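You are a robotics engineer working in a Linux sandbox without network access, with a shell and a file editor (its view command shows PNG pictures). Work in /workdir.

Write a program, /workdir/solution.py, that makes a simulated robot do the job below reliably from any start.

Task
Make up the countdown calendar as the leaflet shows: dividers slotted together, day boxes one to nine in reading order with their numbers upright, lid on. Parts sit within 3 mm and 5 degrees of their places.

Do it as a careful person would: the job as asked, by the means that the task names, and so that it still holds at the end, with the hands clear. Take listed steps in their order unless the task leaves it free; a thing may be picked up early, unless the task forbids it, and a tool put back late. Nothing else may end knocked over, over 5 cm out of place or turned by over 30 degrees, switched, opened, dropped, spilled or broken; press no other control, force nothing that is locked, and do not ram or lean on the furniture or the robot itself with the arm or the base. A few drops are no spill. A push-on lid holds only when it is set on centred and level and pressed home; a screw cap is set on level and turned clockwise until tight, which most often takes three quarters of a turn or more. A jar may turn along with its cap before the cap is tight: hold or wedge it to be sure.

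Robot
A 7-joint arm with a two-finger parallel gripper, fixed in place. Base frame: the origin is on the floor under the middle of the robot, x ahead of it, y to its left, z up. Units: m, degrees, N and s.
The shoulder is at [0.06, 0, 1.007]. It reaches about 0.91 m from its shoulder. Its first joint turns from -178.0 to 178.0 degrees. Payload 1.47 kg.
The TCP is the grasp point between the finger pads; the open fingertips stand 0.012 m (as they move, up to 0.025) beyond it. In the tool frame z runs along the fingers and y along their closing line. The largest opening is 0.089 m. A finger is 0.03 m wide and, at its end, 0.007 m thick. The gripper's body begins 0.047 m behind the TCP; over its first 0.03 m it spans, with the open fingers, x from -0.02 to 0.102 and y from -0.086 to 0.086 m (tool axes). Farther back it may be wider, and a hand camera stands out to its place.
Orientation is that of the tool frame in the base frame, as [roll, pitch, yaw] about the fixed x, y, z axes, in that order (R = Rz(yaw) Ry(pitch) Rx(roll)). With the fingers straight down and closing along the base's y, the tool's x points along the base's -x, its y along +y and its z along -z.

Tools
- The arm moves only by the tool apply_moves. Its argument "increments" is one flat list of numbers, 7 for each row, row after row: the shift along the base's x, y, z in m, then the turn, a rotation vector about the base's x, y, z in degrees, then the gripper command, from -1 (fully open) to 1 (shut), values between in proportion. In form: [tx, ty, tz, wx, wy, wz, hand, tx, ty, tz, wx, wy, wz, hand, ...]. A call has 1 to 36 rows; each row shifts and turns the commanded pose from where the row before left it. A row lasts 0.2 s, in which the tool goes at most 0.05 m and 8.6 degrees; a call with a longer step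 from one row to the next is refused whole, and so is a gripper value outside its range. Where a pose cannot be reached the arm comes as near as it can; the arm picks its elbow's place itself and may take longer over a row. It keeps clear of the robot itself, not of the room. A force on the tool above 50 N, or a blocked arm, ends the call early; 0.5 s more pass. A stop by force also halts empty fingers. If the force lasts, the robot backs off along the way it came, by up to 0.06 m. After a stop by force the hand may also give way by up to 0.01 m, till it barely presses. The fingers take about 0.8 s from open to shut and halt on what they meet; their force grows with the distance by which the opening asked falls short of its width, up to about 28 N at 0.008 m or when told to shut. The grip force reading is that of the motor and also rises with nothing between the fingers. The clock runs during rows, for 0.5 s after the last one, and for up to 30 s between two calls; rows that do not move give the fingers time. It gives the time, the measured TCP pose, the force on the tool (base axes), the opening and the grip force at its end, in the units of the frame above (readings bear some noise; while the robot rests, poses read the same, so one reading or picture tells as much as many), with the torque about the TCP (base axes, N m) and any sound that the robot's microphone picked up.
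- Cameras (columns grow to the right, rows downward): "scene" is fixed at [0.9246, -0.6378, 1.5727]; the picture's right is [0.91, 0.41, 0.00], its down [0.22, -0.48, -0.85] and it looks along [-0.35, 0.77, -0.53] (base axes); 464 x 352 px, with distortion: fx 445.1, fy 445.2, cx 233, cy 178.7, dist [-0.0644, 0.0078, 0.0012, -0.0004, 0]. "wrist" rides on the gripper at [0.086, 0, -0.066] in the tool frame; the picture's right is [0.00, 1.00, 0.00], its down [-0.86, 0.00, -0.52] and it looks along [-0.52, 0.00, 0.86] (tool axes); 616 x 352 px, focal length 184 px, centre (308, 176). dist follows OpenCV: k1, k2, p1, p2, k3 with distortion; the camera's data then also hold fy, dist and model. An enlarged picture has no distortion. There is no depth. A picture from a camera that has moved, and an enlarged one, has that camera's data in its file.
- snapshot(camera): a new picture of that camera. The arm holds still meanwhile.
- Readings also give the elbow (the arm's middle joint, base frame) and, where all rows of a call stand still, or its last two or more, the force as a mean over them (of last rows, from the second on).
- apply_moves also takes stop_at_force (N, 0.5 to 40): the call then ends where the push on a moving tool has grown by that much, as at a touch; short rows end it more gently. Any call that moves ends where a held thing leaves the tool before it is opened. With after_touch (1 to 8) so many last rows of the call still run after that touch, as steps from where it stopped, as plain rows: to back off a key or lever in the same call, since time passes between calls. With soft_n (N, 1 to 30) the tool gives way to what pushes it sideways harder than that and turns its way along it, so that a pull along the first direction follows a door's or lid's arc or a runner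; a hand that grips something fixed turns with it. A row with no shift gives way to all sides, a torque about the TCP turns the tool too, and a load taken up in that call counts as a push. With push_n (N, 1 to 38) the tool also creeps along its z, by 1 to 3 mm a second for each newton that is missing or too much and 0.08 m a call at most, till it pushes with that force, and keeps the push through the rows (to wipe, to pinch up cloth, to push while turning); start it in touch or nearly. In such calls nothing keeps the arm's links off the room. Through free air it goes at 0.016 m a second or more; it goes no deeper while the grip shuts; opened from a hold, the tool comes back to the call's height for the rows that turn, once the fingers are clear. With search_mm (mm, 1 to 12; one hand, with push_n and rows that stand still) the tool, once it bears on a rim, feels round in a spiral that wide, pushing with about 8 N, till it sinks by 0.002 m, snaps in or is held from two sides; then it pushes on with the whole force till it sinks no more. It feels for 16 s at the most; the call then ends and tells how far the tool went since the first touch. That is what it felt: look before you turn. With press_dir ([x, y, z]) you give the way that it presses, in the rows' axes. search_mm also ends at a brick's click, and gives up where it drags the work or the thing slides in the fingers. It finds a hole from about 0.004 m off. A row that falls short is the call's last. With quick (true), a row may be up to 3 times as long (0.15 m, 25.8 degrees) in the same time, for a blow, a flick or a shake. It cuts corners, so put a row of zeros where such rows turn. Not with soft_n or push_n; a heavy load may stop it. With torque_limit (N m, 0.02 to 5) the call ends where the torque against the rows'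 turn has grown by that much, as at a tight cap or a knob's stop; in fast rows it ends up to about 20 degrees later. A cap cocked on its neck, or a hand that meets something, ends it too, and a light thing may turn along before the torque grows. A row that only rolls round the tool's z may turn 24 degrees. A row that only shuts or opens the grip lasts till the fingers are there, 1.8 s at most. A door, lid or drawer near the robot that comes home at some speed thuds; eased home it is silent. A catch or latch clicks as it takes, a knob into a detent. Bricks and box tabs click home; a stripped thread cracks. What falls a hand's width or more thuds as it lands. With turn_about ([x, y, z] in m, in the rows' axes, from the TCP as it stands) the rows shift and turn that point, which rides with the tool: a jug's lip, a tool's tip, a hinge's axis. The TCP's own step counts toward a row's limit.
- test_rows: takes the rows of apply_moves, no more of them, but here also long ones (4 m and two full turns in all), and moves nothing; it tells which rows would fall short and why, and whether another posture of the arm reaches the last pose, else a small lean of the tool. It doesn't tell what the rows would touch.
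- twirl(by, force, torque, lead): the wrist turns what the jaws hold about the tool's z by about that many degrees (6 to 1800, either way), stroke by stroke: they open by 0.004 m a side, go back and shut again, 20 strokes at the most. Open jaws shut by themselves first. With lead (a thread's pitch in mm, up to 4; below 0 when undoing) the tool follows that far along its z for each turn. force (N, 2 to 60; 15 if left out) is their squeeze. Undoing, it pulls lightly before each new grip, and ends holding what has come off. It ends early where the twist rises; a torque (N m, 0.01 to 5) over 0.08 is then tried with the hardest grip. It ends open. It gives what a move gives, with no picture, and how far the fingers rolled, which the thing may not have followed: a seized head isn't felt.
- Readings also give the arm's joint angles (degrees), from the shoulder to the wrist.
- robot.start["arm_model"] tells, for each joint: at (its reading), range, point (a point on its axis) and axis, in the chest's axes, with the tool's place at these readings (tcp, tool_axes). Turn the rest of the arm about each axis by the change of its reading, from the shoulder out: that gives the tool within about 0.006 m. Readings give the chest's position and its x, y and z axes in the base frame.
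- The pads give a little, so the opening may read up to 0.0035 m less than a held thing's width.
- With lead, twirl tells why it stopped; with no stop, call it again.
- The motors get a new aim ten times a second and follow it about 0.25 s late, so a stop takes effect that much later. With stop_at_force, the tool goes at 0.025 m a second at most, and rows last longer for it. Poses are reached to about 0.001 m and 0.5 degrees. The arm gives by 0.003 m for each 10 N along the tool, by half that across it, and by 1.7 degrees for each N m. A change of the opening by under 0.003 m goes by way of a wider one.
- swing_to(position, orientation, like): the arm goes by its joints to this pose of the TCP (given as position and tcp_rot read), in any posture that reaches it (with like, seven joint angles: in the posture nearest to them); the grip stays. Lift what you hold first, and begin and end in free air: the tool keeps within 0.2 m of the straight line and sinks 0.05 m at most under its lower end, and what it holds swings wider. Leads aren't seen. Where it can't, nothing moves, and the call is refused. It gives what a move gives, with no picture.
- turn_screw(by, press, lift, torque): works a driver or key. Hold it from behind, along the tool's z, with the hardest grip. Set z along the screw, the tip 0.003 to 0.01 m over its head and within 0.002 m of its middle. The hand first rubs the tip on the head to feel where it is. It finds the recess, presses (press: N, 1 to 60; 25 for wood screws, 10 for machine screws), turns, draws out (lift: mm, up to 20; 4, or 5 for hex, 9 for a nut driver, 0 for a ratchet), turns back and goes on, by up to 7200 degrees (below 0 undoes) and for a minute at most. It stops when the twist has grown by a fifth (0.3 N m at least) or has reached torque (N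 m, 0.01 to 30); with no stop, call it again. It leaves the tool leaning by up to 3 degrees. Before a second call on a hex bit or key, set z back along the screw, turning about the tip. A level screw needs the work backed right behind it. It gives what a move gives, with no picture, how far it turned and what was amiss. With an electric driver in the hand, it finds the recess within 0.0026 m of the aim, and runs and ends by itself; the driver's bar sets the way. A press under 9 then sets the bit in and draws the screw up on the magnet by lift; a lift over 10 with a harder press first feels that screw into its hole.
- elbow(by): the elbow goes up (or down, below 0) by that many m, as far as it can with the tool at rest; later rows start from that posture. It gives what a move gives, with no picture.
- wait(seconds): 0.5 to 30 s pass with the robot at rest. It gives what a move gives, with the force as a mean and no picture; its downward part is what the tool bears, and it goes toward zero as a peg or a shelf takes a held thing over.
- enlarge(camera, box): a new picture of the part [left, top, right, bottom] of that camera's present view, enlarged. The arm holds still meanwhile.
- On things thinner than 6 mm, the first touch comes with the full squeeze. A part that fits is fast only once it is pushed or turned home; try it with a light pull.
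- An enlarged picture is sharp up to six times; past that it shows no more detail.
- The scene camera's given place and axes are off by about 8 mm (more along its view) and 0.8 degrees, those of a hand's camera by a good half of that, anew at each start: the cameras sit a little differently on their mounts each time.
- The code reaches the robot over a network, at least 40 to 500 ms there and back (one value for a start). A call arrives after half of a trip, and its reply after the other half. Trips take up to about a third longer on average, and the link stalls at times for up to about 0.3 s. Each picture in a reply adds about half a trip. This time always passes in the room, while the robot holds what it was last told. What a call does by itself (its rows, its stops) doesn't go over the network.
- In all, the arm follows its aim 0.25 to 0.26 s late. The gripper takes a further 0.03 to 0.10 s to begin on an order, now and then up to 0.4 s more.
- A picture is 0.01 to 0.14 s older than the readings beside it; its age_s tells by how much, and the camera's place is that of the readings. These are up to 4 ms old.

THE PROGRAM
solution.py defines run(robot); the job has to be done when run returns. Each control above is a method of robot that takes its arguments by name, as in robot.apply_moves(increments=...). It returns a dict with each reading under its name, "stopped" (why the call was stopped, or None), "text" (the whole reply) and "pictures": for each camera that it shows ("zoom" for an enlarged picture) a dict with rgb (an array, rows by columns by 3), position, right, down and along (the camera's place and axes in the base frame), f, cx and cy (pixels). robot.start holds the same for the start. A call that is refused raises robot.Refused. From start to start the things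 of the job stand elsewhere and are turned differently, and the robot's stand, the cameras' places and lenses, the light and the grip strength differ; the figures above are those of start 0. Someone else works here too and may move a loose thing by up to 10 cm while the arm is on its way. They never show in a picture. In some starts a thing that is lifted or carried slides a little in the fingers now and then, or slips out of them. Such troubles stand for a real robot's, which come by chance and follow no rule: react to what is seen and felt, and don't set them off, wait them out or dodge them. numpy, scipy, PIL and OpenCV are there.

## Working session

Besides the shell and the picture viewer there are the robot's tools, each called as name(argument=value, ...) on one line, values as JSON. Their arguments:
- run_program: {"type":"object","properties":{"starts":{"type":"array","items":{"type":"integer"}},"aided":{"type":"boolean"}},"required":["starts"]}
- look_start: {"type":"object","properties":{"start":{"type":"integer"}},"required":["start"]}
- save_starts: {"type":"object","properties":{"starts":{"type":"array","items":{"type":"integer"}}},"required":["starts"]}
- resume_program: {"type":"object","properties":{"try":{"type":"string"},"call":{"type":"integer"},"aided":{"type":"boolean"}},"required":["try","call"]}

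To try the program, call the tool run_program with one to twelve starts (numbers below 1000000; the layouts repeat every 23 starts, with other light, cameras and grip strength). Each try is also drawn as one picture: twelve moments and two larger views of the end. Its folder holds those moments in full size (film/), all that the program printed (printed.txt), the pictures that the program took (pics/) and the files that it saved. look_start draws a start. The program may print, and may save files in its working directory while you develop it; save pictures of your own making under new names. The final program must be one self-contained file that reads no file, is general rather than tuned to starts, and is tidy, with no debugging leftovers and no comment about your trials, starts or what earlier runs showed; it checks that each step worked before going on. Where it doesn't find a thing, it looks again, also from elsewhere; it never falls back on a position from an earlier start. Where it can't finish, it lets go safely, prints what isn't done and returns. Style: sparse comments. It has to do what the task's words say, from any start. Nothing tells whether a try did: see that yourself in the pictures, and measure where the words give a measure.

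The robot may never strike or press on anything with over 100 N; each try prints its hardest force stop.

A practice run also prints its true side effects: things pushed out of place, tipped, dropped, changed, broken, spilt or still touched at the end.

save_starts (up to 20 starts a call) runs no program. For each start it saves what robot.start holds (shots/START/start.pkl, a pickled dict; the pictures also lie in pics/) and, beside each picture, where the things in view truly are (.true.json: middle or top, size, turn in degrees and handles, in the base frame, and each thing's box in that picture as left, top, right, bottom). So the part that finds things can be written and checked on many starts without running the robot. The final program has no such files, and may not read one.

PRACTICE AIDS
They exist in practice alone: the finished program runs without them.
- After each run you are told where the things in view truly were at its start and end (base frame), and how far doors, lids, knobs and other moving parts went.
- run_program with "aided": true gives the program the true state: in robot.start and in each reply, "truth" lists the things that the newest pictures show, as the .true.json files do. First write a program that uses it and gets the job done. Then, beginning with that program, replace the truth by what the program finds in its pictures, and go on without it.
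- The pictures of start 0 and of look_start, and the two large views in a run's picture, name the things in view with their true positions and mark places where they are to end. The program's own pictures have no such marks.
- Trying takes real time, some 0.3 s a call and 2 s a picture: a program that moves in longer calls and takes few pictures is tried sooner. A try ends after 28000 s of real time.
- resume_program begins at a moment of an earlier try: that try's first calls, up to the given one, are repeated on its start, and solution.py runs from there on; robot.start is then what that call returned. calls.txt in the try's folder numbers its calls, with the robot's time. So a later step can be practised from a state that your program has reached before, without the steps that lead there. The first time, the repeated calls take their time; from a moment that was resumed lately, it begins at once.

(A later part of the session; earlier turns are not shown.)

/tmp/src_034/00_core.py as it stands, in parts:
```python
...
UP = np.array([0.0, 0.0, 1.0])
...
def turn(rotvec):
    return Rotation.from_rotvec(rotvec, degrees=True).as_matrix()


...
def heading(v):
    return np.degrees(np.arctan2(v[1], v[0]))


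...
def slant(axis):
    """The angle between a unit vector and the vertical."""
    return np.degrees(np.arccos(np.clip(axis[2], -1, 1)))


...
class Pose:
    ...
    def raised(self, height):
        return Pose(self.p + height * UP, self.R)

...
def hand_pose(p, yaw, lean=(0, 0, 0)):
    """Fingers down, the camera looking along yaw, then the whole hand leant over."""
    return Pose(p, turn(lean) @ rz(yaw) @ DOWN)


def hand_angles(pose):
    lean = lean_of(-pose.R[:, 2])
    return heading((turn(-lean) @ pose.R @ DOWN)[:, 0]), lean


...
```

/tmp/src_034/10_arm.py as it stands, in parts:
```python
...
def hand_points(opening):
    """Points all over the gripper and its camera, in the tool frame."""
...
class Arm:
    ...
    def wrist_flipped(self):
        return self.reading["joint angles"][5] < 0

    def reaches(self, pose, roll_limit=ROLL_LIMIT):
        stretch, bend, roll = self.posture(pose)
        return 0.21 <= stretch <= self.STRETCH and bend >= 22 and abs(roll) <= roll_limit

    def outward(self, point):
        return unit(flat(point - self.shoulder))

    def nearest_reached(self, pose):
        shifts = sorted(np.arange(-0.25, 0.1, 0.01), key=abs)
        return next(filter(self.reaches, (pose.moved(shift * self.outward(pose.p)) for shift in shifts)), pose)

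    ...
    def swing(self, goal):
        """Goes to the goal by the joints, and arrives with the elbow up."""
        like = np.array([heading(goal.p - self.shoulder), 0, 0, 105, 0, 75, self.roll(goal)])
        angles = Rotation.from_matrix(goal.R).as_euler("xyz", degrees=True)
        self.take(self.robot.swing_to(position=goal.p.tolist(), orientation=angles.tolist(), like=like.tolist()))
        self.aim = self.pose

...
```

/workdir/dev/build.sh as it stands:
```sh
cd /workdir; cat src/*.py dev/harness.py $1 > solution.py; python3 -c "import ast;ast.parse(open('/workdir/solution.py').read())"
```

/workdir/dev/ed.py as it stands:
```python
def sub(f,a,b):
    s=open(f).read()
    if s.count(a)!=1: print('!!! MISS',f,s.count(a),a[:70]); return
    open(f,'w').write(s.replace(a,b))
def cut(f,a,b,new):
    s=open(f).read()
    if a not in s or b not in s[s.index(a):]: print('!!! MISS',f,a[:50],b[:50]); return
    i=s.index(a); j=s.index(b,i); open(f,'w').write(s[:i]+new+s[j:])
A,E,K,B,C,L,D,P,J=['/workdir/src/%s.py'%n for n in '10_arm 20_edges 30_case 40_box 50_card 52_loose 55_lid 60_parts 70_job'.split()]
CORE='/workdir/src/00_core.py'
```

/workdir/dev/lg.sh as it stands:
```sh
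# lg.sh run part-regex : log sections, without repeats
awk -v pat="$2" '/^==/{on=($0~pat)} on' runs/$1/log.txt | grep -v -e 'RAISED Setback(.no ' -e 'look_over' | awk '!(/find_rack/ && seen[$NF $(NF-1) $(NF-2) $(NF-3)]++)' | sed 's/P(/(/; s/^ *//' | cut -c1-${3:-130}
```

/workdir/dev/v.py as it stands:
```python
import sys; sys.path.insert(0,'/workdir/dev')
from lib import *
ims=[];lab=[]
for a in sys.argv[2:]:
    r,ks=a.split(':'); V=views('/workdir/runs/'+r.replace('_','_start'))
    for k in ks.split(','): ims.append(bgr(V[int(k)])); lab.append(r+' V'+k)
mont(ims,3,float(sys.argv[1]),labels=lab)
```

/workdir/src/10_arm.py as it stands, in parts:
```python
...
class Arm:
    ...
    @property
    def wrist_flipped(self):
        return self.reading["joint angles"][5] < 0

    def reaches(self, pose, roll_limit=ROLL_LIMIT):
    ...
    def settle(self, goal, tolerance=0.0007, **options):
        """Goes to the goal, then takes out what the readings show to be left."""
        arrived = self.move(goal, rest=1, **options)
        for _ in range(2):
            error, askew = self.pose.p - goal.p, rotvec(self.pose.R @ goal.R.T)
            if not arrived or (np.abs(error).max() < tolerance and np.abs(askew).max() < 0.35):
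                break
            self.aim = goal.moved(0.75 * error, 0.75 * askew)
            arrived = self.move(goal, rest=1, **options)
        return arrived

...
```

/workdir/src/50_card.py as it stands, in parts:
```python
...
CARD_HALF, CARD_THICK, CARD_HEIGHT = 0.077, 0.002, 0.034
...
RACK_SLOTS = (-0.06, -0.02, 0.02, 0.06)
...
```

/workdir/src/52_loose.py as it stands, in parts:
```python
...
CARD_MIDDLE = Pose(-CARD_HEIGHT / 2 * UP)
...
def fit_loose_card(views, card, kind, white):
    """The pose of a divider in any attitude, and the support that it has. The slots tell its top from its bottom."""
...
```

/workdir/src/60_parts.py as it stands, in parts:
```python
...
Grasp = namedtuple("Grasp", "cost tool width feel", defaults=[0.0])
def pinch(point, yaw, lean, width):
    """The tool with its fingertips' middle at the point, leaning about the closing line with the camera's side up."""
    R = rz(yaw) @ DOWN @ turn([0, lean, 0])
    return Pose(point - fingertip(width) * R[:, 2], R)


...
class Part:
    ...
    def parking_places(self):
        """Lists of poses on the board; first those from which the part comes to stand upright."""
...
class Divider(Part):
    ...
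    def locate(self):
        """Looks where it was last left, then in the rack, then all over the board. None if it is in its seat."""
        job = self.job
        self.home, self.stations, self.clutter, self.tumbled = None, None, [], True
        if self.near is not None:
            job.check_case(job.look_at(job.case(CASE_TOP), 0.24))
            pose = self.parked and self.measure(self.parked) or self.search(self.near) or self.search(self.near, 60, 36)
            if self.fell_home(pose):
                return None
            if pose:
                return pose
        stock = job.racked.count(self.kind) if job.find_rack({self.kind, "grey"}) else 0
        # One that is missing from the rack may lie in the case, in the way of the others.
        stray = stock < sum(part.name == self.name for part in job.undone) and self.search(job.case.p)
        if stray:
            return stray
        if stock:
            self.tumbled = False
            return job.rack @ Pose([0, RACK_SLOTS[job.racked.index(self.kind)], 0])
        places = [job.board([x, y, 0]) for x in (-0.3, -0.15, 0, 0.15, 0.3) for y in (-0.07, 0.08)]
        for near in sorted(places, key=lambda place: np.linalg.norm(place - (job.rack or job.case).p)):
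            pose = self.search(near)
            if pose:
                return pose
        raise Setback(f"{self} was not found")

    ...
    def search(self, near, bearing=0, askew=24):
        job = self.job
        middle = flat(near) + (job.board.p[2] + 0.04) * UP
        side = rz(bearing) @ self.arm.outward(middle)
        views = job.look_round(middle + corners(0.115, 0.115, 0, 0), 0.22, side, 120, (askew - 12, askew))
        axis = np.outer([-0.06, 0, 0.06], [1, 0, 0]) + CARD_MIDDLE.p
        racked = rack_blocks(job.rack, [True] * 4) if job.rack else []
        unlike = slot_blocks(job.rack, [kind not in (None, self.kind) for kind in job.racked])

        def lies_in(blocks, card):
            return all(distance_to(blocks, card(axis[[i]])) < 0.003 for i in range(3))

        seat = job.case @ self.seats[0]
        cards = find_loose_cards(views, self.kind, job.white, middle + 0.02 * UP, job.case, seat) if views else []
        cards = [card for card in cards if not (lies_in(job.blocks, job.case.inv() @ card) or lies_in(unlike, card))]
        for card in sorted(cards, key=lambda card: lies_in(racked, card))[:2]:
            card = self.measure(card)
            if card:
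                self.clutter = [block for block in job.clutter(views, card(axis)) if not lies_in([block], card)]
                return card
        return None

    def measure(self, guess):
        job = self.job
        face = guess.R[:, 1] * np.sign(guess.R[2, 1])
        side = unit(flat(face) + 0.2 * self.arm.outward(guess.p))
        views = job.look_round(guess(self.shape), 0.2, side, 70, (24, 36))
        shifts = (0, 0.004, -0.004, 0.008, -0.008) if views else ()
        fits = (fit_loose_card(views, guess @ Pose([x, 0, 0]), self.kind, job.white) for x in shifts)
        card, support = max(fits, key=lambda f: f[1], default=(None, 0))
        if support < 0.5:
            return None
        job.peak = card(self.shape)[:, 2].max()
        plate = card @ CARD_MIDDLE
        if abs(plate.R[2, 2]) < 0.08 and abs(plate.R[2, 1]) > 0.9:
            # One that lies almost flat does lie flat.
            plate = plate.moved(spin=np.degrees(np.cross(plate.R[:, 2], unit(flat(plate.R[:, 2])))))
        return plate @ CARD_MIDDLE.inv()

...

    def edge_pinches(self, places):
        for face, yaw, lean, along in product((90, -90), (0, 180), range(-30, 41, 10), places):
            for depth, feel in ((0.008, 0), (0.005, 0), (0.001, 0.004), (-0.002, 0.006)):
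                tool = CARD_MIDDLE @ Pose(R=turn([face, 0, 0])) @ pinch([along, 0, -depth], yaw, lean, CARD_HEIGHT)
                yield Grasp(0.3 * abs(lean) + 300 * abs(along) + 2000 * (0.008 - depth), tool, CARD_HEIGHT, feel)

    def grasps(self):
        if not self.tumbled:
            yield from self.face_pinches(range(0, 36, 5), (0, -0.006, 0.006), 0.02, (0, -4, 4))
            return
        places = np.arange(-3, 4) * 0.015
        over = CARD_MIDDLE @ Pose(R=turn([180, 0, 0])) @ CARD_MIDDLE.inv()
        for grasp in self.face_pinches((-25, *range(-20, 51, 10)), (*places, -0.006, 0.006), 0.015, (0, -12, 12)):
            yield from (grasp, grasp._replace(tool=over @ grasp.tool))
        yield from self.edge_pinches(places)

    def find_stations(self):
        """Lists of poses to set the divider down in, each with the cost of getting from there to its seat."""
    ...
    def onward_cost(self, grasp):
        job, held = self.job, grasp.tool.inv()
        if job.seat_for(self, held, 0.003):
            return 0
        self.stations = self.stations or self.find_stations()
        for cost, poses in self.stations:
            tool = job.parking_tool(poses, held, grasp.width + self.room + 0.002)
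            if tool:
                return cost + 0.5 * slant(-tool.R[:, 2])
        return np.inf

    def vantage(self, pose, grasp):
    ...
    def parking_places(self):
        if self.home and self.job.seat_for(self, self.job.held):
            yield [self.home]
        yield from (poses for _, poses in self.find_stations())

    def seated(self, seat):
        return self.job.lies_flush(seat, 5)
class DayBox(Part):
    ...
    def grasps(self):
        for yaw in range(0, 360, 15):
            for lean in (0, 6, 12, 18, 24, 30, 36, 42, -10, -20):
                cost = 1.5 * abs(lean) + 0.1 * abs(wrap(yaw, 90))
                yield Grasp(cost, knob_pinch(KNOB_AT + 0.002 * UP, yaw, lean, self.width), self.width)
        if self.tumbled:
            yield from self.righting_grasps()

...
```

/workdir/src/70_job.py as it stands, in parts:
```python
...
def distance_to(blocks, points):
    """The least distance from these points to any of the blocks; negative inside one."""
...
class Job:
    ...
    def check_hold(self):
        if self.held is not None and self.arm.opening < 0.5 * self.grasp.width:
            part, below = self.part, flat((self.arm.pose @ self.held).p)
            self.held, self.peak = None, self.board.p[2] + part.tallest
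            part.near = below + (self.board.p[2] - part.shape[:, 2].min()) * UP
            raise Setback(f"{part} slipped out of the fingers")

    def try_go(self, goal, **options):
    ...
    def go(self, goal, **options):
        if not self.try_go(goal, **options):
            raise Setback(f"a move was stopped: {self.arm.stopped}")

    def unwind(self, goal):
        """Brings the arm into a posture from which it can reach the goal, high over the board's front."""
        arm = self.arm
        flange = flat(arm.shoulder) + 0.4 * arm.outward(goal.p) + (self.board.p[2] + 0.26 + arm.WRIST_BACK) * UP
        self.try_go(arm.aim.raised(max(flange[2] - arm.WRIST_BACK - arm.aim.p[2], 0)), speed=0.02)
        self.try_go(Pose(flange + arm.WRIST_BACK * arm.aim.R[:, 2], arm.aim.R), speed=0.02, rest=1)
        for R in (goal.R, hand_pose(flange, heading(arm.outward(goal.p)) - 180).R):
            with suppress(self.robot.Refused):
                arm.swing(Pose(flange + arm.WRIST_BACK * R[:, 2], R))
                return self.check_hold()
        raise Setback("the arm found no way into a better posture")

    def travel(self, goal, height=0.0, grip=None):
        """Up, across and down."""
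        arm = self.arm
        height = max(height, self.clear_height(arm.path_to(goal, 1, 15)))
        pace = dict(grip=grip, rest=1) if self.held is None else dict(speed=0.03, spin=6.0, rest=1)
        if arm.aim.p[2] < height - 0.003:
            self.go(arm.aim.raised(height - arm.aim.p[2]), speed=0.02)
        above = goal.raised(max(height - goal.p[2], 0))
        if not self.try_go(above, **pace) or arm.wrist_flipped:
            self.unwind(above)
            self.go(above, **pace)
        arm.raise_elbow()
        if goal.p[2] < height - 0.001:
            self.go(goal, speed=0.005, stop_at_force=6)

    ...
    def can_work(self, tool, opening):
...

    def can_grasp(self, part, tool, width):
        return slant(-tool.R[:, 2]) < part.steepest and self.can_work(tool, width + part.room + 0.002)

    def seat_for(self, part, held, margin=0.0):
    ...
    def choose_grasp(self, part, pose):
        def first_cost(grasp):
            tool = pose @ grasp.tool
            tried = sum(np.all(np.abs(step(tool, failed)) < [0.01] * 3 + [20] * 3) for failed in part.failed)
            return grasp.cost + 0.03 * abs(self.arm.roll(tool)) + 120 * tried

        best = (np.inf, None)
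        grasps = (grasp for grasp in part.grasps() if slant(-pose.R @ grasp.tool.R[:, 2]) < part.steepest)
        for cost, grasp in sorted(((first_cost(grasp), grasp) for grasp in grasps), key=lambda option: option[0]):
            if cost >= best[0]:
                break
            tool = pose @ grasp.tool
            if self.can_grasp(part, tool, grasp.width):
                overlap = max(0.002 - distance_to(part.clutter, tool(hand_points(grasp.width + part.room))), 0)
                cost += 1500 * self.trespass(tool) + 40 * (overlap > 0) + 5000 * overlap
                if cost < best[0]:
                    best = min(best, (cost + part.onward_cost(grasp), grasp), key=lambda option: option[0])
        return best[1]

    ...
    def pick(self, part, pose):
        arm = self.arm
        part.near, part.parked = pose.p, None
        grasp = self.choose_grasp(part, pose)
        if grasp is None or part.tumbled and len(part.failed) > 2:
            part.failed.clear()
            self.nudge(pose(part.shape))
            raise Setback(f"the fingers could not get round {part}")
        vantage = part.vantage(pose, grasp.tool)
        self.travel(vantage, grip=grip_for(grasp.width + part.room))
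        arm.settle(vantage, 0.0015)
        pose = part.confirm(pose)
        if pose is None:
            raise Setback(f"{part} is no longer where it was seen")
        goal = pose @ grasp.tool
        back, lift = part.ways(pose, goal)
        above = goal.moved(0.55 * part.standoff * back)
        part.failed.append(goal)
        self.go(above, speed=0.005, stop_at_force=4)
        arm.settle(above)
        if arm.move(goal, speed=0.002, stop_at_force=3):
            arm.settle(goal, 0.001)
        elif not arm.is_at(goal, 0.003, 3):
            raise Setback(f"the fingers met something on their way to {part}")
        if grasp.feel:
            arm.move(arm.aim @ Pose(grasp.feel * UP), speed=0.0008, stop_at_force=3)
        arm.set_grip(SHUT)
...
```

```bash
cd /workdir; cat > /tmp/e.py <<'EOF'
exec(open('/workdir/dev/ed.py').read())
sub(J,'''            self.go(arm.aim.raised(height - arm.aim.p[2]), speed=0.02)
        above''','''            up = arm.aim.raised(height - arm.aim.p[2])
            if not self.try_go(up, speed=0.02):
                self.go(arm.nearest_reached(up), speed=0.02)
        above''')
sub(J,'or arm.wrist_flipped:','or arm.contorted:')
sub(A,'''    def wrist_flipped(self):
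        return self.reading["joint angles"][5] < 0
''','''    def contorted(self):
        joints = self.reading["joint angles"]
        return joints[5] < 0 or abs(joints[0]) > 165
''')
sub(J,'''                overlap = max(0.002 - distance_to(part.clutter, tool(hand_points(grasp.width + part.room))), 0)
''','''                hand = tool(hand_points(grasp.width + part.room))
                overlap = sum(max(0.002 - distance_to([block], hand), 0) for block in part.clutter)
''')
sub(P,'''            self.tumbled = False
            return job.rack @ Pose([0, RACK_SLOTS[job.racked.index(self.kind)], 0])
''','''            slot = job.racked.index(self.kind)
            job.racked[slot], self.tumbled = None, False
            return job.rack @ Pose([0, RACK_SLOTS[slot], 0])
''')
sub(P,'''        shifts = (0, 0.004, -0.004, 0.008, -0.008) if views else ()
        fits = (fit_loose_card(views, guess @ Pose([x, 0, 0]), self.kind, job.white) for x in shifts)
        card, support = max(fits, key=lambda f: f[1], default=(None, 0))
        if support < 0.5:
            return None
''','''        card, needed = None, 0.5
        for x in (0, 0.004, -0.004, 0.008, -0.008) if views else ():
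            fit, support = fit_loose_card(views, guess @ Pose([x, 0, 0]), self.kind, job.white)
            if support > needed:
                card, needed = fit, support + 0.05
        if card is None:
            return None
''')
sub(P,'''                return cost + 0.5 * slant(-tool.R[:, 2])
        return np.inf
''','''                return cost + 0.5 * slant(-tool.R[:, 2])
        return 180
''')
sub(P,'''        yield from (poses for _, poses in self.find_stations())
''','''        yield from (poses for _, poses in self.find_stations())
        yield from ([pose.raised(0.008) for pose in poses] for poses in super().parking_places())
''')
EOF
python3 /tmp/e.py; sh dev/lg.sh 044_start75 . 170 | tail -22; echo; sh dev/lg.sh 044_start70 . 170 | tail -22
```

```text
== a brown divider call 20 view 10 t 36.6
find_rack True gbgb
locate (258.0 590.5 787.7 y-45.0 t0.0) ERR [0.0 0.5 -0.3] yaw 0.0 tilt 0.0/0 sup 0.80 V10
choose_grasp 0 (0.0 0.0 5.5 y0.0 t0.0) 2
confirm (258.1 590.4 787.7 y-45.0 t0.0) ERR [0.1 0.4 -0.3] yaw -0.0 tilt 0.0/0 sup 0.99 0.99 V11
pick (0.6 0.0 5.7 y-0.0 t0.1) open 2.3
DROP sight hand at [-171.6 99.3 59.1]
sight RAISED Setback('a brown divider slipped out of the fingers') 
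measure ERR [0.2 -0.4 1.2] yaw 11.5 tilt 82.1/80 moved [0.3 -0.1 0.5] sup 0.83 V18
fell_home False
locate (324.9 503.3 772.5 y-84.5 t82.1) ERR [0.2 -0.4 1.2] yaw 11.5 tilt 82.1/80 sup 0.83 V18
choose_grasp 38 (18.1 -22.7 -17.0 y-30.0 t90.0) 34 tumbled slant 18 roll -6
confirm (324.9 503.3 772.5 y-84.5 t82.1) ERR [0.2 -0.4 1.2] yaw 11.5 tilt 82.1/80 sup 0.44 0.83 V18
pick (21.5 -18.3 -17.0 y-30.2 t90.0) open 34.1
put_aside RAISED Trouble('there is no room to set a brown divider down') 
XX FAILED a brown divider there is no room to set a brown divider down
END calls 69 views 19 cpu 15.7

nudge [-17.8 3.3 -12.6] (1.3 -0.2 30.6 y-0.3 t0.2)
pick RAISED Setback('the fingers could not get round a grey divider') 
measure ERR [-0.2 0.1 0.2] yaw 10.1 tilt 90.0/87 moved [-0.2 -0.3 -0.3] sup 0.85 V59
fell_home False
locate (398.4 496.4 797.2 y-109.9 t90.0) ERR [-0.2 0.1 0.2] yaw 10.1 tilt 90.0/87 sup 0.85 V59
choose_grasp none
nudge [-16.1 3.5 -12.7] (-0.6 0.2 30.0 y0.1 t0.0)
pick RAISED Setback('the fingers could not get round a grey divider') 
measure ERR [0.0 0.0 0.2] yaw 11.0 tilt 90.0/87 moved [0.1 0.0 -0.5] sup 0.87 V66
fell_home False
locate (399.6 495.3 797.2 y-110.0 t90.0) ERR [0.0 0.0 0.2] yaw 11.0 tilt 90.0/87 sup 0.87 V66
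choose_grasp none
nudge [-14.5 3.5 -12.6] (6.7 -2.1 30.0 y-0.1 t0.3)
pick RAISED Setback('the fingers could not get round a grey divider') 
measure ERR [0.2 -0.7 0.5] yaw 11.0 tilt 90.0/87 moved [-0.2 -0.1 -0.2] sup 0.83 V73
fell_home False
locate (399.8 494.6 797.5 y-110.0 t90.0) ERR [0.2 -0.7 0.5] yaw 11.0 tilt 90.0/87 sup 0.83 V73
choose_grasp none
nudge [-13.9 3.3 -12.5] (8.1 -0.6 29.4 y0.1 t0.3)
pick RAISED Setback('the fingers could not get round a grey divider') 
XX FAILED a grey divider too many steps have gone wrong
END calls 274 views 74 cpu 48.5
```

```bash
cd /workdir; sh dev/lg.sh 044_start76 . 170 | tail -32; grep -h "joint\|UNWOUND" runs/044_start*/log.txt | cut -c1-150 | head
```

```text
measure ERR [-0.6 0.2 0.2] yaw -1.2 tilt 99.0/98 moved [-0.0 -0.1 -0.1] sup 0.78 V49
fell_home False
locate (228.7 503.5 750.6 y126.5 t81.0) ERR [-0.6 0.2 0.2] yaw -1.2 tilt 99.0/98 sup 0.78 V49
choose_grasp 13.5 (-19.1 18.5 -17.0 y10.0 t90.0) 34 tumbled slant 12 roll -34
confirm (228.7 503.5 750.6 y126.5 t81.0) ERR [-0.6 0.2 0.2] yaw -1.2 tilt 99.0/98 sup 0.34 0.78 V49
pick RAISED Setback('the fingers met something on their way to a grey divider') 
measure ERR [-0.1 0.3 0.1] yaw -1.3 tilt 97.6/98 moved [0.6 0.2 -0.4] sup 0.82 V56
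fell_home False
locate (229.1 503.6 750.9 y126.4 t82.4) ERR [-0.1 0.3 0.1] yaw -1.3 tilt 97.6/98 sup 0.82 V56
choose_grasp 12 (-34.1 15.5 -17.0 y10.0 t90.0) 34 tumbled slant 11 roll -35
confirm (229.1 503.6 750.9 y126.4 t82.4) ERR [-0.1 0.3 0.1] yaw -1.3 tilt 97.6/98 sup 0.41 0.82 V56
pick RAISED Setback('the fingers met something on their way to a grey divider') 
measure ERR [-0.8 0.1 0.0] yaw -1.0 tilt 100.0/98 moved [-0.2 -0.1 -0.4] sup 0.79 V63
fell_home False
locate (228.5 503.5 750.1 y126.2 t80.0) ERR [-0.8 0.1 0.0] yaw -1.0 tilt 100.0/98 sup 0.79 V63
choose_grasp 22.5 (-49.1 18.5 -17.0 y10.0 t90.0) 34 tumbled slant 13 roll -31
nudge [-177.8 -44.9 -56.4] (-159.8 -42.3 -10.0 y90.1 t0.2)
pick RAISED Setback('the fingers could not get round a grey divider') 
measure ERR [0.2 0.1 0.1] yaw -1.5 tilt 97.4/97 moved [0.4 0.2 -0.3] sup 0.78 V70
fell_home False
locate (234.5 498.2 750.9 y-52.5 t82.6) ERR [0.2 0.1 0.1] yaw -1.5 tilt 97.4/97 sup 0.78 V70
choose_grasp 7.5 (19.1 -15.5 -17.0 y-170.0 t90.0) 34 tumbled slant 11 roll -37
confirm (234.5 498.2 750.9 y-52.5 t82.6) ERR [0.2 0.1 0.1] yaw -1.5 tilt 97.4/97 sup 0.54 0.78 V70
pick RAISED Setback('the fingers met something on their way to a grey divider') 
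measure ERR [-0.3 -0.1 0.0] yaw -1.2 tilt 99.5/97 moved [-0.1 0.1 -0.2] sup 0.82 V77
fell_home False
locate (234.1 498.0 750.2 y-52.6 t80.5) ERR [-0.3 -0.1 0.0] yaw -1.2 tilt 99.5/97 sup 0.82 V77
choose_grasp 9 (4.1 -18.5 -17.0 y-170.0 t90.0) 34 tumbled slant 13 roll -35
confirm (234.1 498.0 750.2 y-52.6 t80.5) ERR [-0.3 -0.1 0.0] yaw -1.2 tilt 99.5/97 sup 0.51 0.82 V77
pick RAISED Setback('the fingers met something on their way to a grey divider') 
XX FAILED a grey divider too many steps have gone wrong
END calls 363 views 78 cpu 55.4
   unwind UNWOUND (49.7 -14 0.9 127 0.5 54.7 -1.2)
   unwind UNWOUND (90.4 -9.9 -52.7 119 64.2 5.6 -68.9)
    unwind UNWOUND (57.8 -14.5 1.8 125 0.7 69.5 31.4)
```

```bash
cd /workdir; python3 dev/v.py 1 044_76:76,77 044_70:72,73; ls runs/044_start76; grep -n "rack\|divider" runs/044_start76/*.txt | grep -v log.txt | head -12 | cut -c1-200
```

```text
calls.txt
film
film.png
log.txt
pics
printed.txt
solution.py
views.pkl
runs/044_start76/printed.txt:1:a brown divider slipped out of the fingers
runs/044_start76/printed.txt:2:=> a brown divider True
runs/044_start76/printed.txt:3:a brown divider slipped out of the fingers
runs/044_start76/printed.txt:4:a brown divider has to be grasped anew
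runs/044_start76/printed.txt:5:=> a brown divider True
runs/044_start76/printed.txt:6:a grey divider slipped out of the fingers
runs/044_start76/printed.txt:7:the fingers met something on their way to a grey divider
runs/044_start76/printed.txt:8:the fingers met something on their way to a grey divider
runs/044_start76/printed.txt:9:the fingers met something on their way to a grey divider
runs/044_start76/printed.txt:10:the fingers could not get round a grey divider
runs/044_start76/printed.txt:11:the fingers met something on their way to a grey divider
runs/044_start76/printed.txt:12:the fingers met something on their way to a grey divider
```

View /tmp/m.png

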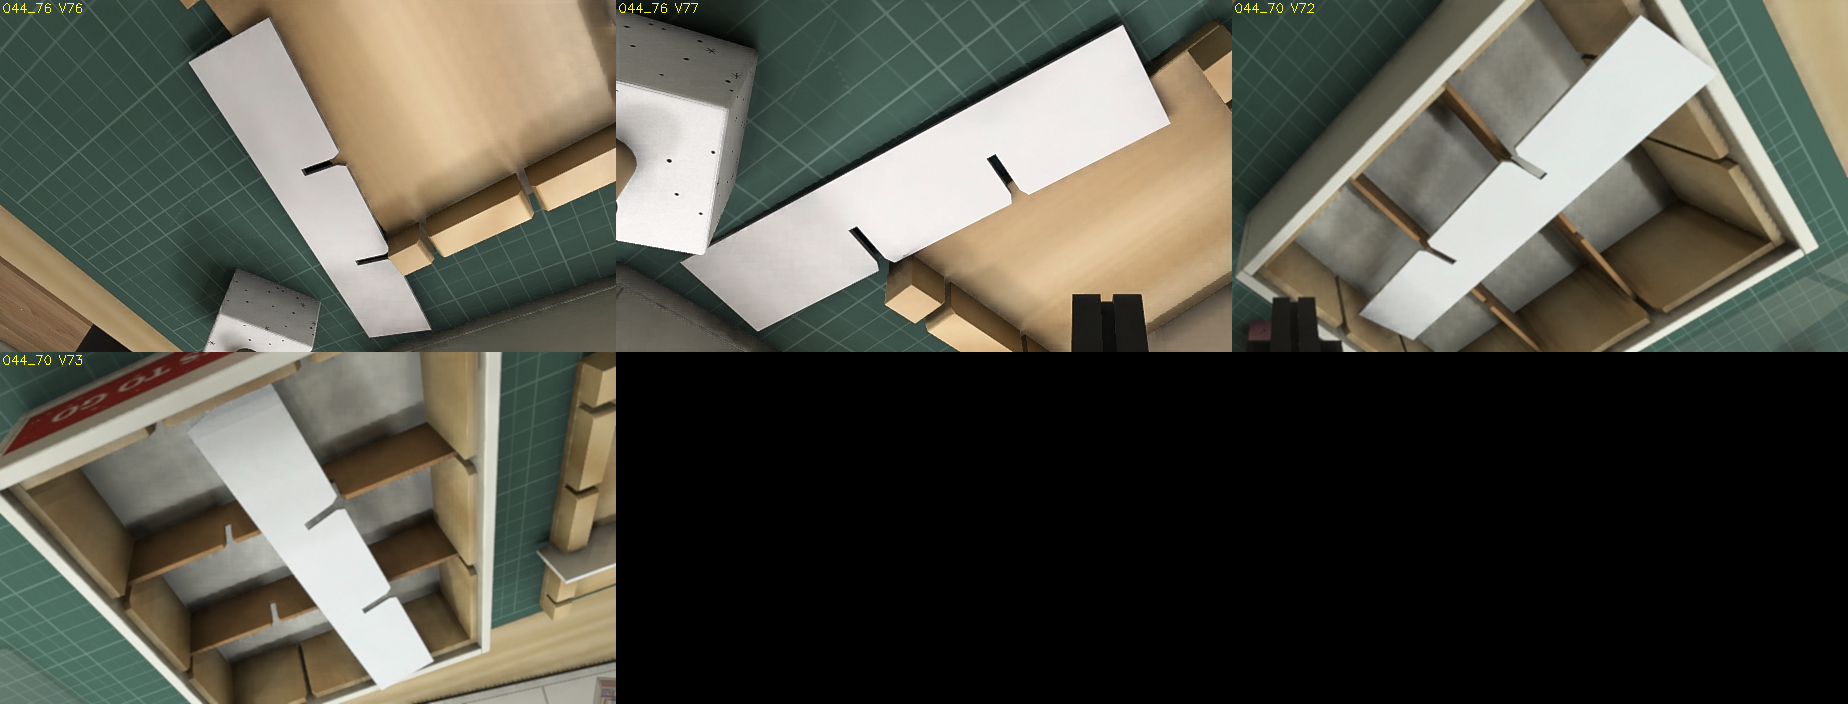

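```bash
cd /workdir; cat > /tmp/e.py <<'EOF'
exec(open('/workdir/dev/ed.py').read())
cut(P,'    def edge_pinches(self, places):','    def grasps(self):','''    def edge_pinches(self, places):
        deep = product((0.008, 0.005), [0])
        shallow = product((0.001, -0.002), (0, 4, -4))
        for (depth, roll), face, yaw in product((*deep, *shallow), (90, -90), (0, 180)):
            frame, feel = CARD_MIDDLE @ Pose(R=turn([face + roll, 0, 0])), np.clip(0.005 - depth, 0, 0.006)
            for lean, along in product(range(-30, 41, 10), places):
                cost = 0.3 * (abs(lean) + abs(roll)) + 300 * abs(along) + 2000 * (0.008 - depth)
                yield Grasp(cost, frame @ pinch([along, 0, -depth], yaw, lean, CARD_HEIGHT), CARD_HEIGHT, feel)

''')
sub(P,'key=lambda card: lies_in(racked, card))[:2]:','key=lambda card: lies_in(racked, card))[:3]:')
EOF
python3 /tmp/e.py; sh dev/build.sh dev/x_slip.py; awk 'length>120' src/*.py
```

```text
(no output)
```

run_program(starts=[70,74,75,76,68,69], aided=true)

```text
start 70: the program ran to its end; ended at 691 s after 425 calls; force stops 0; side effects: none; picture: runs/045_start70/film.png
truly, at the start (base frame, m): calendar case middle [0.392, 0.491, 0.779], turned -45.0 degrees; divider middle [0.258, 0.661, 0.771], turned -45.0 degrees; divider middle [0.315, 0.718, 0.771], turned -45.0 degrees; divider middle [0.23, 0.633, 0.771], turned -45.0 degrees; divider middle [0.286, 0.689, 0.771], turned -45.0 degrees; day box middle [0.508, 0.146, 0.77], turned -52.0 degrees; day box middle [0.026, 0.708, 0.767], turned 151.0 degrees; day box middle [0.597, 0.119, 0.767], turned 146.0 degrees; day box middle [0.16, 0.454, 0.769], turned 0.0 degrees; day box middle [0.679, 0.209, 0.768], turned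 -115.0 degrees; day box middle [0.291, 0.396, 0.77], turned -4.0 degrees; day box middle [0.088, 0.569, 0.77], turned 30.0 degrees; day box middle [0.372, 0.284, 0.77], turned -130.0 degrees; day box middle [0.204, 0.792, 0.77], turned 177.0 degrees; calendar lid middle [0.632, 0.365, 0.76], turned -46.0 degrees
truly, at the end (base frame, m): calendar case middle [0.42, 0.416, 0.779], turned -67.0 degrees; divider middle [0.442, 0.426, 0.773], turned -67.0 degrees; divider middle [0.396, 0.406, 0.773], turned -67.0 degrees; divider middle [0.409, 0.439, 0.773], turned -157.0 degrees; divider middle [0.429, 0.393, 0.773], turned 23.0 degrees; day box middle [0.508, 0.146, 0.77], turned -52.0 degrees; day box middle [0.026, 0.708, 0.767], turned 151.0 degrees; day box middle [0.597, 0.119, 0.767], turned 146.0 degrees; day box middle [0.16, 0.454, 0.769], turned 0.0 degrees; day box middle [0.679, 0.209, 0.768], turned -115.0 degrees; day box middle [0.291, 0.396, 0.77], turned -4.0 degrees; day box middle [0.088, 0.569, 0.77], turned 30.0 degrees; day box middle [0.371, 0.282, 0.77], turned -128.0 degrees; day box middle [0.204, 0.792, 0.77], turned 177.0 degrees; calendar lid middle [0.632, 0.365, 0.76], turned -46.0 degrees; project board middle [0.378, 0.477, 0.744], turned -45.0 degrees
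a brown divider slipped out of the fingers
=> a brown divider True
a brown divider is no longer where it was seen
a brown divider slipped out of the fingers
=> a brown divider True
a grey divider slipped out of the fingers
=> a grey divider True
a move was stopped: stopped in row 2: the force on the tool changed by as much as was asked; the commanded pose now lies on the row's line, as far along as the tool got
a grey divider has to be grasped anew
a grey divider has to be grasped anew
=> a grey divider True
The calendar is made up.

start 74: the program ran to its end; ended at 750 s after 432 calls; force stops 0; side effects: none; picture: runs/045_start74/film.png
truly, at the start (base frame, m): calendar case middle [0.463, 0.279, 0.779], turned -45.0 degrees; divider middle [0.329, 0.449, 0.771], turned -45.0 degrees; divider middle [0.385, 0.506, 0.771], turned -45.0 degrees; divider middle [0.301, 0.421, 0.771], turned -45.0 degrees; divider middle [0.357, 0.477, 0.771], turned -45.0 degrees; day box middle [0.542, -0.011, 0.77], turned -28.0 degrees; day box middle [0.423, 0.641, 0.762], turned 46.0 degrees; day box middle [0.613, 0.23, 0.77], turned 21.0 degrees; day box middle [0.086, 0.464, 0.769], turned -18.0 degrees; day box middle [0.626, -0.086, 0.77], turned -14.0 degrees; day box middle [0.489, 0.097, 0.77], turned 160.0 degrees; day box middle [0.33, 0.213, 0.77], turned -67.0 degrees; day box middle [0.376, 0.133, 0.77], turned -121.0 degrees; day box middle [0.204, 0.335, 0.77], turned 70.0 degrees; calendar lid middle [0.742, 0.139, 0.76], turned 34.0 degrees; project board middle [0.449, 0.265, 0.744], turned -45.0 degrees
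truly, at the end (base frame, m): calendar case middle [0.465, 0.278, 0.779], turned -45.0 degrees; divider middle [0.483, 0.296, 0.773], turned 135.0 degrees; divider middle [0.447, 0.26, 0.773], turned -45.0 degrees; divider middle [0.447, 0.295, 0.773], turned -135.0 degrees; divider middle [0.483, 0.261, 0.773], turned -135.0 degrees; day box middle [0.542, -0.011, 0.77], turned -28.0 degrees; day box middle [0.613, 0.23, 0.77], turned 21.0 degrees; day box middle [0.086, 0.464, 0.769], turned -18.0 degrees; day box middle [0.627, -0.086, 0.77], turned -14.0 degrees; day box middle [0.489, 0.097, 0.77], turned 160.0 degrees; day box middle [0.33, 0.213, 0.77], turned -67.0 degrees; day box middle [0.376, 0.133, 0.77], turned -121.0 degrees; day box middle [0.204, 0.335, 0.77], turned 70.0 degrees; calendar lid middle [0.742, 0.139, 0.76], turned 34.0 degrees; project board middle [0.449, 0.265, 0.744], turned -45.0 degrees; card stand middle [0.342, 0.462, 0.758], turned -45.0 degrees
a brown divider slipped out of the fingers
=> a brown divider True
a brown divider slipped out of the fingers
a brown divider has to be grasped anew
=> a brown divider True
a grey divider slipped out of the fingers
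=> a grey divider True
a grey divider slipped out of the fingers
a grey divider has to be grasped anew
a grey divider has to be grasped anew
=> a grey divider True
The calendar is made up.

start 75: the program ran to its end; ended at 366 s after 183 calls; force stops 0; side effects: none; picture: runs/045_start75/film.png
truly, at the start (base frame, m): calendar case middle [0.354, 0.295, 0.779], turned -44.0 degrees; divider middle [0.258, 0.59, 0.771], turned -45.0 degrees; divider middle [0.315, 0.647, 0.771], turned -45.0 degrees; divider middle [0.23, 0.562, 0.771], turned -45.0 degrees; divider middle [0.286, 0.619, 0.771], turned -45.0 degrees; day box middle [0.232, 0.368, 0.77], turned -157.0 degrees; day box middle [0.007, 0.534, 0.768], turned 126.0 degrees; day box middle [0.624, 0.334, 0.77], turned -69.0 degrees; day box middle [0.171, 0.419, 0.77], turned 37.0 degrees; day box middle [0.569, 0.093, 0.77], turned -149.0 degrees; day box middle [0.512, 0.521, 0.768], turned 88.0 degrees; day box middle [0.101, 0.559, 0.77], turned -48.0 degrees; day box middle [0.521, 0.36, 0.77], turned -166.0 degrees; day box middle [0.141, 0.699, 0.77], turned 126.0 degrees; calendar lid middle [0.706, 0.185, 0.76], turned 1.0 degrees; project board middle [0.378, 0.407, 0.744], turned -45.0 degrees
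truly, at the end (base frame, m): calendar case middle [0.354, 0.295, 0.779], turned -44.0 degrees; divider middle [0.3, 0.349, 0.833], turned -44.0 degrees; divider middle [0.315, 0.647, 0.771], turned -45.0 degrees; divider middle [0.231, 0.561, 0.771], turned -45.0 degrees; divider middle [0.287, 0.618, 0.771], turned -45.0 degrees; day box middle [0.232, 0.368, 0.77], turned -157.0 degrees; day box middle [0.007, 0.534, 0.768], turned 126.0 degrees; day box middle [0.624, 0.334, 0.77], turned -69.0 degrees; day box middle [0.171, 0.419, 0.77], turned 37.0 degrees; day box middle [0.569, 0.093, 0.77], turned -149.0 degrees; day box middle [0.512, 0.521, 0.768], turned 88.0 degrees; day box middle [0.101, 0.559, 0.77], turned -48.0 degrees; day box middle [0.521, 0.36, 0.77], turned -166.0 degrees; calendar lid middle [0.706, 0.185, 0.76], turned 1.0 degrees; project board middle [0.378, 0.407, 0.744], turned -45.0 degrees; card stand middle [0.273, 0.604, 0.758], turned -45.0 degrees
a brown divider slipped out of the fingers
a brown divider has to be grasped anew
a move was stopped: the arm fell short
a move was stopped: the arm fell short
a move was stopped: the arm fell short
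a move was stopped: the arm fell short
a move was stopped: the arm fell short
=> a brown divider False
Not done: a brown divider, a brown divider, a grey divider, a grey divider.

start 76: the program ran to its end; ended at 1203 s after 710 calls; force stops 0; side effects: none; picture: runs/045_start76/film.png
truly, at the start (base frame, m): calendar case middle [0.397, 0.415, 0.779], turned -46.0 degrees; divider middle [0.267, 0.588, 0.771], turned -46.0 degrees; divider middle [0.325, 0.643, 0.771], turned -46.0 degrees; divider middle [0.238, 0.561, 0.771], turned -46.0 degrees; divider middle [0.296, 0.616, 0.771], turned -46.0 degrees; day box middle [0.413, 0.159, 0.77], turned -40.0 degrees; day box middle [0.223, 0.439, 0.77], turned 75.0 degrees; day box middle [0.476, 0.292, 0.77], turned 170.0 degrees; day box middle [0.488, 0.505, 0.77], turned 76.0 degrees; day box middle [0.496, 0.082, 0.77], turned 67.0 degrees; day box middle [0.566, 0.452, 0.769], turned 176.0 degrees; day box middle [0.366, 0.248, 0.77], turned 176.0 degrees; day box middle [0.241, 0.34, 0.77], turned -110.0 degrees; day box middle [0.036, 0.583, 0.77], turned -164.0 degrees; calendar lid middle [0.642, 0.205, 0.76], turned 19.0 degrees; project board middle [0.383, 0.401, 0.744], turned -46.0 degrees
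truly, at the end (base frame, m): calendar case middle [0.368, 0.376, 0.779], turned -28.0 degrees; divider middle [0.38, 0.397, 0.773], turned -28.0 degrees; divider middle [0.356, 0.353, 0.773], turned 152.0 degrees; divider middle [0.345, 0.387, 0.773], turned -118.0 degrees; divider middle [0.39, 0.363, 0.773], turned -118.0 degrees; day box middle [0.413, 0.159, 0.77], turned -40.0 degrees; day box middle [0.215, 0.437, 0.77], turned 82.0 degrees; day box middle [0.476, 0.292, 0.77], turned 170.0 degrees; day box middle [0.488, 0.505, 0.77], turned 76.0 degrees; day box middle [0.496, 0.082, 0.77], turned 67.0 degrees; day box middle [0.566, 0.452, 0.769], turned 176.0 degrees; day box middle [0.366, 0.248, 0.77], turned 176.0 degrees; day box middle [0.234, 0.33, 0.77], turned -130.0 degrees; day box middle [0.036, 0.583, 0.77], turned -164.0 degrees; calendar lid middle [0.642, 0.205, 0.76], turned 19.0 degrees; project board middle [0.383, 0.401, 0.744], turned -46.0 degrees
a brown divider slipped out of the fingers
a brown divider slipped out of the fingers
=> a brown divider True
a brown divider slipped out of the fingers
a brown divider has to be grasped anew
=> a brown divider True
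a grey divider slipped out of the fingers
the fingers could not get round a grey divider
a grey divider has to be grasped anew
a grey divider has to be grasped anew
a grey divider has to be grasped anew
a grey divider has to be grasped anew
=> a grey divider True
a grey divider slipped out of the fingers
a grey divider has to be grasped anew
a grey divider has to be grasped anew
=> a grey divider True
The calendar is made up.

start 68: the program ran to its end; ended at 917 s after 488 calls; force stops 0; side effects: none; picture: runs/045_start68/film.png
truly, at the start (base frame, m): calendar case middle [0.439, 0.402, 0.779], turned -44.0 degrees; divider middle [0.302, 0.569, 0.771], turned -44.0 degrees; divider middle [0.357, 0.627, 0.771], turned -44.0 degrees; divider middle [0.274, 0.54, 0.771], turned -44.0 degrees; divider middle [0.33, 0.598, 0.771], turned -44.0 degrees; day box middle [0.319, 0.336, 0.77], turned -11.0 degrees; day box middle [0.264, 0.729, 0.77], turned 82.0 degrees; day box middle [0.507, 0.161, 0.77], turned 119.0 degrees; day box middle [0.176, 0.391, 0.769], turned 157.0 degrees; day box middle [0.361, 0.208, 0.768], turned 160.0 degrees; day box middle [0.468, 0.554, 0.77], turned -124.0 degrees; day box middle [0.141, 0.691, 0.766], turned 141.0 degrees; day box middle [0.594, 0.073, 0.77], turned 122.0 degrees; day box middle [0.199, 0.657, 0.77], turned 137.0 degrees; calendar lid middle [0.759, 0.217, 0.76], turned -170.0 degrees; project board middle [0.425, 0.387, 0.744], turned -44.0 degrees
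truly, at the end (base frame, m): calendar case middle [0.439, 0.401, 0.779], turned -44.0 degrees; divider middle [0.456, 0.419, 0.773], turned -44.0 degrees; divider middle [0.421, 0.383, 0.773], turned 136.0 degrees; divider middle [0.421, 0.419, 0.773], turned -134.0 degrees; divider middle [0.457, 0.384, 0.773], turned -134.0 degrees; day box middle [0.319, 0.336, 0.77], turned -11.0 degrees; day box middle [0.264, 0.729, 0.77], turned 82.0 degrees; day box middle [0.507, 0.161, 0.77], turned 119.0 degrees; day box middle [0.176, 0.391, 0.769], turned 157.0 degrees; day box middle [0.361, 0.208, 0.768], turned 160.0 degrees; day box middle [0.468, 0.554, 0.77], turned -124.0 degrees; day box middle [0.141, 0.691, 0.766], turned 141.0 degrees; day box middle [0.594, 0.073, 0.77], turned 122.0 degrees; day box middle [0.199, 0.657, 0.77], turned 137.0 degrees; calendar lid middle [0.759, 0.217, 0.76], turned -170.0 degrees; project board middle [0.425, 0.387, 0.744], turned -44.0 degrees
a brown divider slipped out of the fingers
=> a brown divider True
a brown divider slipped out of the fingers
a brown divider has to be grasped anew
=> a brown divider True
a grey divider slipped out of the fingers
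the arm found no way into a better posture
the arm found no way into a better posture
the arm found no way into a better posture
a grey divider has to be grasped anew
=> a grey divider True
a grey divider slipped out of the fingers
=> a grey divider True
The calendar is made up.

start 69: the program ran to its end; ended at 747 s after 404 calls; force stops 0; side effects: none; picture: runs/045_start69/film.png
truly, at the start (base frame, m): calendar case middle [0.428, 0.456, 0.779], turned -45.0 degrees; divider middle [0.293, 0.626, 0.771], turned -45.0 degrees; divider middle [0.35, 0.682, 0.771], turned -45.0 degrees; divider middle [0.265, 0.598, 0.771], turned -45.0 degrees; divider middle [0.322, 0.654, 0.771], turned -45.0 degrees; day box middle [0.463, 0.156, 0.769], turned 33.0 degrees; day box middle [0.067, 0.663, 0.768], turned 44.0 degrees; day box middle [0.518, 0.561, 0.77], turned 169.0 degrees; day box middle [0.149, 0.586, 0.77], turned 54.0 degrees; day box middle [0.587, 0.12, 0.77], turned 59.0 degrees; day box middle [0.35, 0.267, 0.769], turned -87.0 degrees; day box middle [0.158, 0.687, 0.77], turned 135.0 degrees; day box middle [0.581, 0.428, 0.77], turned 120.0 degrees; day box middle [0.233, 0.763, 0.77], turned 132.0 degrees; calendar lid middle [0.742, 0.294, 0.76], turned 80.0 degrees; project board middle [0.414, 0.442, 0.744], turned -45.0 degrees
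truly, at the end (base frame, m): calendar case middle [0.428, 0.457, 0.779], turned -45.0 degrees; divider middle [0.445, 0.474, 0.773], turned -45.0 degrees; divider middle [0.41, 0.439, 0.773], turned -45.0 degrees; divider middle [0.41, 0.474, 0.773], turned -135.0 degrees; divider middle [0.445, 0.439, 0.773], turned -135.0 degrees; day box middle [0.463, 0.156, 0.769], turned 33.0 degrees; day box middle [0.067, 0.663, 0.768], turned 44.0 degrees; day box middle [0.518, 0.561, 0.77], turned 169.0 degrees; day box middle [0.149, 0.586, 0.77], turned 54.0 degrees; day box middle [0.587, 0.12, 0.77], turned 59.0 degrees; day box middle [0.35, 0.267, 0.769], turned -87.0 degrees; day box middle [0.158, 0.687, 0.77], turned 135.0 degrees; day box middle [0.581, 0.428, 0.77], turned 120.0 degrees; day box middle [0.233, 0.763, 0.77], turned 132.0 degrees; calendar lid middle [0.742, 0.294, 0.76], turned 80.0 degrees; project board middle [0.414, 0.442, 0.744], turned -45.0 degrees
a brown divider slipped out of the fingers
=> a brown divider True
a brown divider slipped out of the fingers
a brown divider has to be grasped anew
=> a brown divider True
a grey divider slipped out of the fingers
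a grey divider has to be grasped anew
=> a grey divider True
a grey divider slipped out of the fingers
=> a grey divider True
The calendar is made up.
```

```bash
cd /workdir; sh dev/lg.sh 045_start75 . 190 | tail -32 | head -20; echo; grep -n -B3 -A2 "better posture" runs/045_start68/log.txt | cut -c1-200
```

```text
locate (312.1 361.7 832.7 y39.6 t90.0) ERR [0.3 0.4 -0.3] yaw 83.6 tilt 90.0/90 sup 0.67 V29
choose_grasp 52.5 (-42.7 0.0 7.1 y180.0 t30.0) 2 tumbled slant 60 roll 12
!! short 116 attempt/pick (332.4 403.5 997.0 y-143.2 t46.2) P(339.4 400.5 1000.0 y-137.7 t60.2) (48 61 27.2 24.2 -13.8 143 27.4)
unwind UNWOUND (55.6 -8.2 -1.3 108 6.1 140 14.4)
!! short 120 attempt/pick (314.9 364.9 1005.6 y-138.6 t60.5) P(339.4 400.5 1000.0 y-137.7 t60.2) (52.7 62.9 -0.8 23.4 6.9 154 15)
pick RAISED Setback('a move was stopped: the arm fell short') 
measure ERR [0.3 0.2 -0.6] yaw 83.6 tilt 90.0/90 moved [0.1 -0.2 0.0] sup 0.65 V36
fell_home False
locate (312.1 361.4 832.4 y-140.4 t90.0) ERR [0.3 0.2 -0.6] yaw 83.6 tilt 90.0/90 sup 0.65 V36
choose_grasp 52.5 (42.7 0.0 7.1 y0.0 t30.0) 2 tumbled slant 60 roll 12
!! short 137 attempt/pick (332.4 402.7 998.1 y-142.4 t46.3) P(339.3 400.3 999.8 y-137.7 t60.2) (50.4 61.3 18.4 22.1 -8.6 144 23.9)
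unwind UNWOUND (56.1 -8.2 -1.7 108 6 140 14.4)
!! short 141 attempt/pick (315.6 365.4 1006.0 y-138.2 t60.2) P(339.3 400.3 999.8 y-137.7 t60.2) (52.5 63.1 0.2 22.9 6.1 154 14.9)
pick RAISED Setback('a move was stopped: the arm fell short') 
measure ERR [0.2 0.3 -0.4] yaw 83.5 tilt 90.0/90 moved [0.0 -0.2 0.1] sup 0.70 V43
fell_home False
locate (312.1 361.5 832.6 y39.5 t90.0) ERR [0.2 0.3 -0.4] yaw 83.5 tilt 90.0/90 sup 0.70 V43
choose_grasp 52.5 (-42.7 0.0 7.1 y180.0 t30.0) 2 tumbled slant 60 roll 12
!! short 157 attempt/pick (331.7 402.4 997.7 y-143.1 t46.5) P(339.3 400.4 1000.0 y-137.7 t60.2) (47.3 60.7 28.9 25 -14.8 143 27.9)
unwind UNWOUND (55.2 -8.1 -0.8 108 6.1 140 14.6)

88-   choose_grasp 31.7 P(-49.1 -22.5 -18.6 y-9.3 t86.1) 34 tumbled slant 14 roll 153
89-   confirm P(342.9 489.7 761.9 y65.7 t71.8) ERR [0.2 -0.4 0.2] yaw 13.2 tilt 108.2/108 sup 0.65 0.71 V43
90-  pick P(-49.1 -23.5 -17.0 y-10.2 t90.0) open 33.9
91:    unwind RAISED Setback('the arm found no way into a better posture') 
92-   !! short 330 attempt/put_aside P(498.3 463.5 1186.8 y46.2 t73.9) P(478.6 443.0 956.2 y46.2 t74.3) (7.3 -0.8 40.1 123 4.3 -16.3 176)
93:    unwind RAISED Setback('the arm found no way into a better posture') 
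94-   !! short 333 attempt/put_aside P(500.2 461.7 1185.6 y46.1 t73.9) P(478.6 443.0 956.4 y46.2 t74.3) (8.6 -0.7 38.6 123 4.2 -16.6 176)
95:    unwind RAISED Setback('the arm found no way into a better posture') 
96-   !! short 336 attempt/put_aside P(402.6 359.2 1106.8 y167.6 t74.3) P(478.6 443.0 956.4 y46.2 t74.3) (175 -71.8 -92.3 53 3.1 120 91.3)
97-   unwind UNWOUND (45.9 -14.5 0.6 125 0.2 69.3 -0.3)
```

```bash
cd /workdir; cat > /tmp/e.py <<'EOF'
exec(open('/workdir/dev/ed.py').read())
sub(J,'''        for R in (goal.R, hand_pose(flange, heading(arm.outward(goal.p)) - 180).R):
            with suppress(self.robot.Refused):
                arm.swing(Pose(flange + arm.WRIST_BACK * R[:, 2], R))
                return self.check_hold()
''','''        for _ in range(2):
            for R in (goal.R, hand_pose(flange, heading(arm.outward(goal.p)) - 180).R):
                with suppress(self.robot.Refused):
                    arm.swing(Pose(flange + arm.WRIST_BACK * R[:, 2], R))
                    return self.check_hold()
            self.try_go(hand_pose(flange - arm.WRIST_BACK * UP, hand_angles(arm.aim)[0]), spin=6.0, rest=1)
''')
sub(J,'''        return slant(-tool.R[:, 2]) < part.steepest and self.can_work(tool, width + part.room + 0.002)
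''','''        if part.tumbled and not self.arm.reaches((tool @ Pose(-part.standoff * UP)).raised(0.07)):
            return False
        return slant(-tool.R[:, 2]) < part.steepest and self.can_work(tool, width + part.room + 0.002)
''')
sub(J,'''        vantage = part.vantage(pose, grasp.tool)
''','''        part.failed.append(pose @ grasp.tool)
        vantage = part.vantage(pose, grasp.tool)
''')
sub(J,'''        part.failed.append(goal)
''','')
EOF
python3 /tmp/e.py; sed 's/^_SEED=1/_SEED=2/' dev/x_slip.py > dev/x_slip2.py; sh dev/build.sh dev/x_slip.py; awk 'length>120' src/*.py
```

```text
(no output)
```

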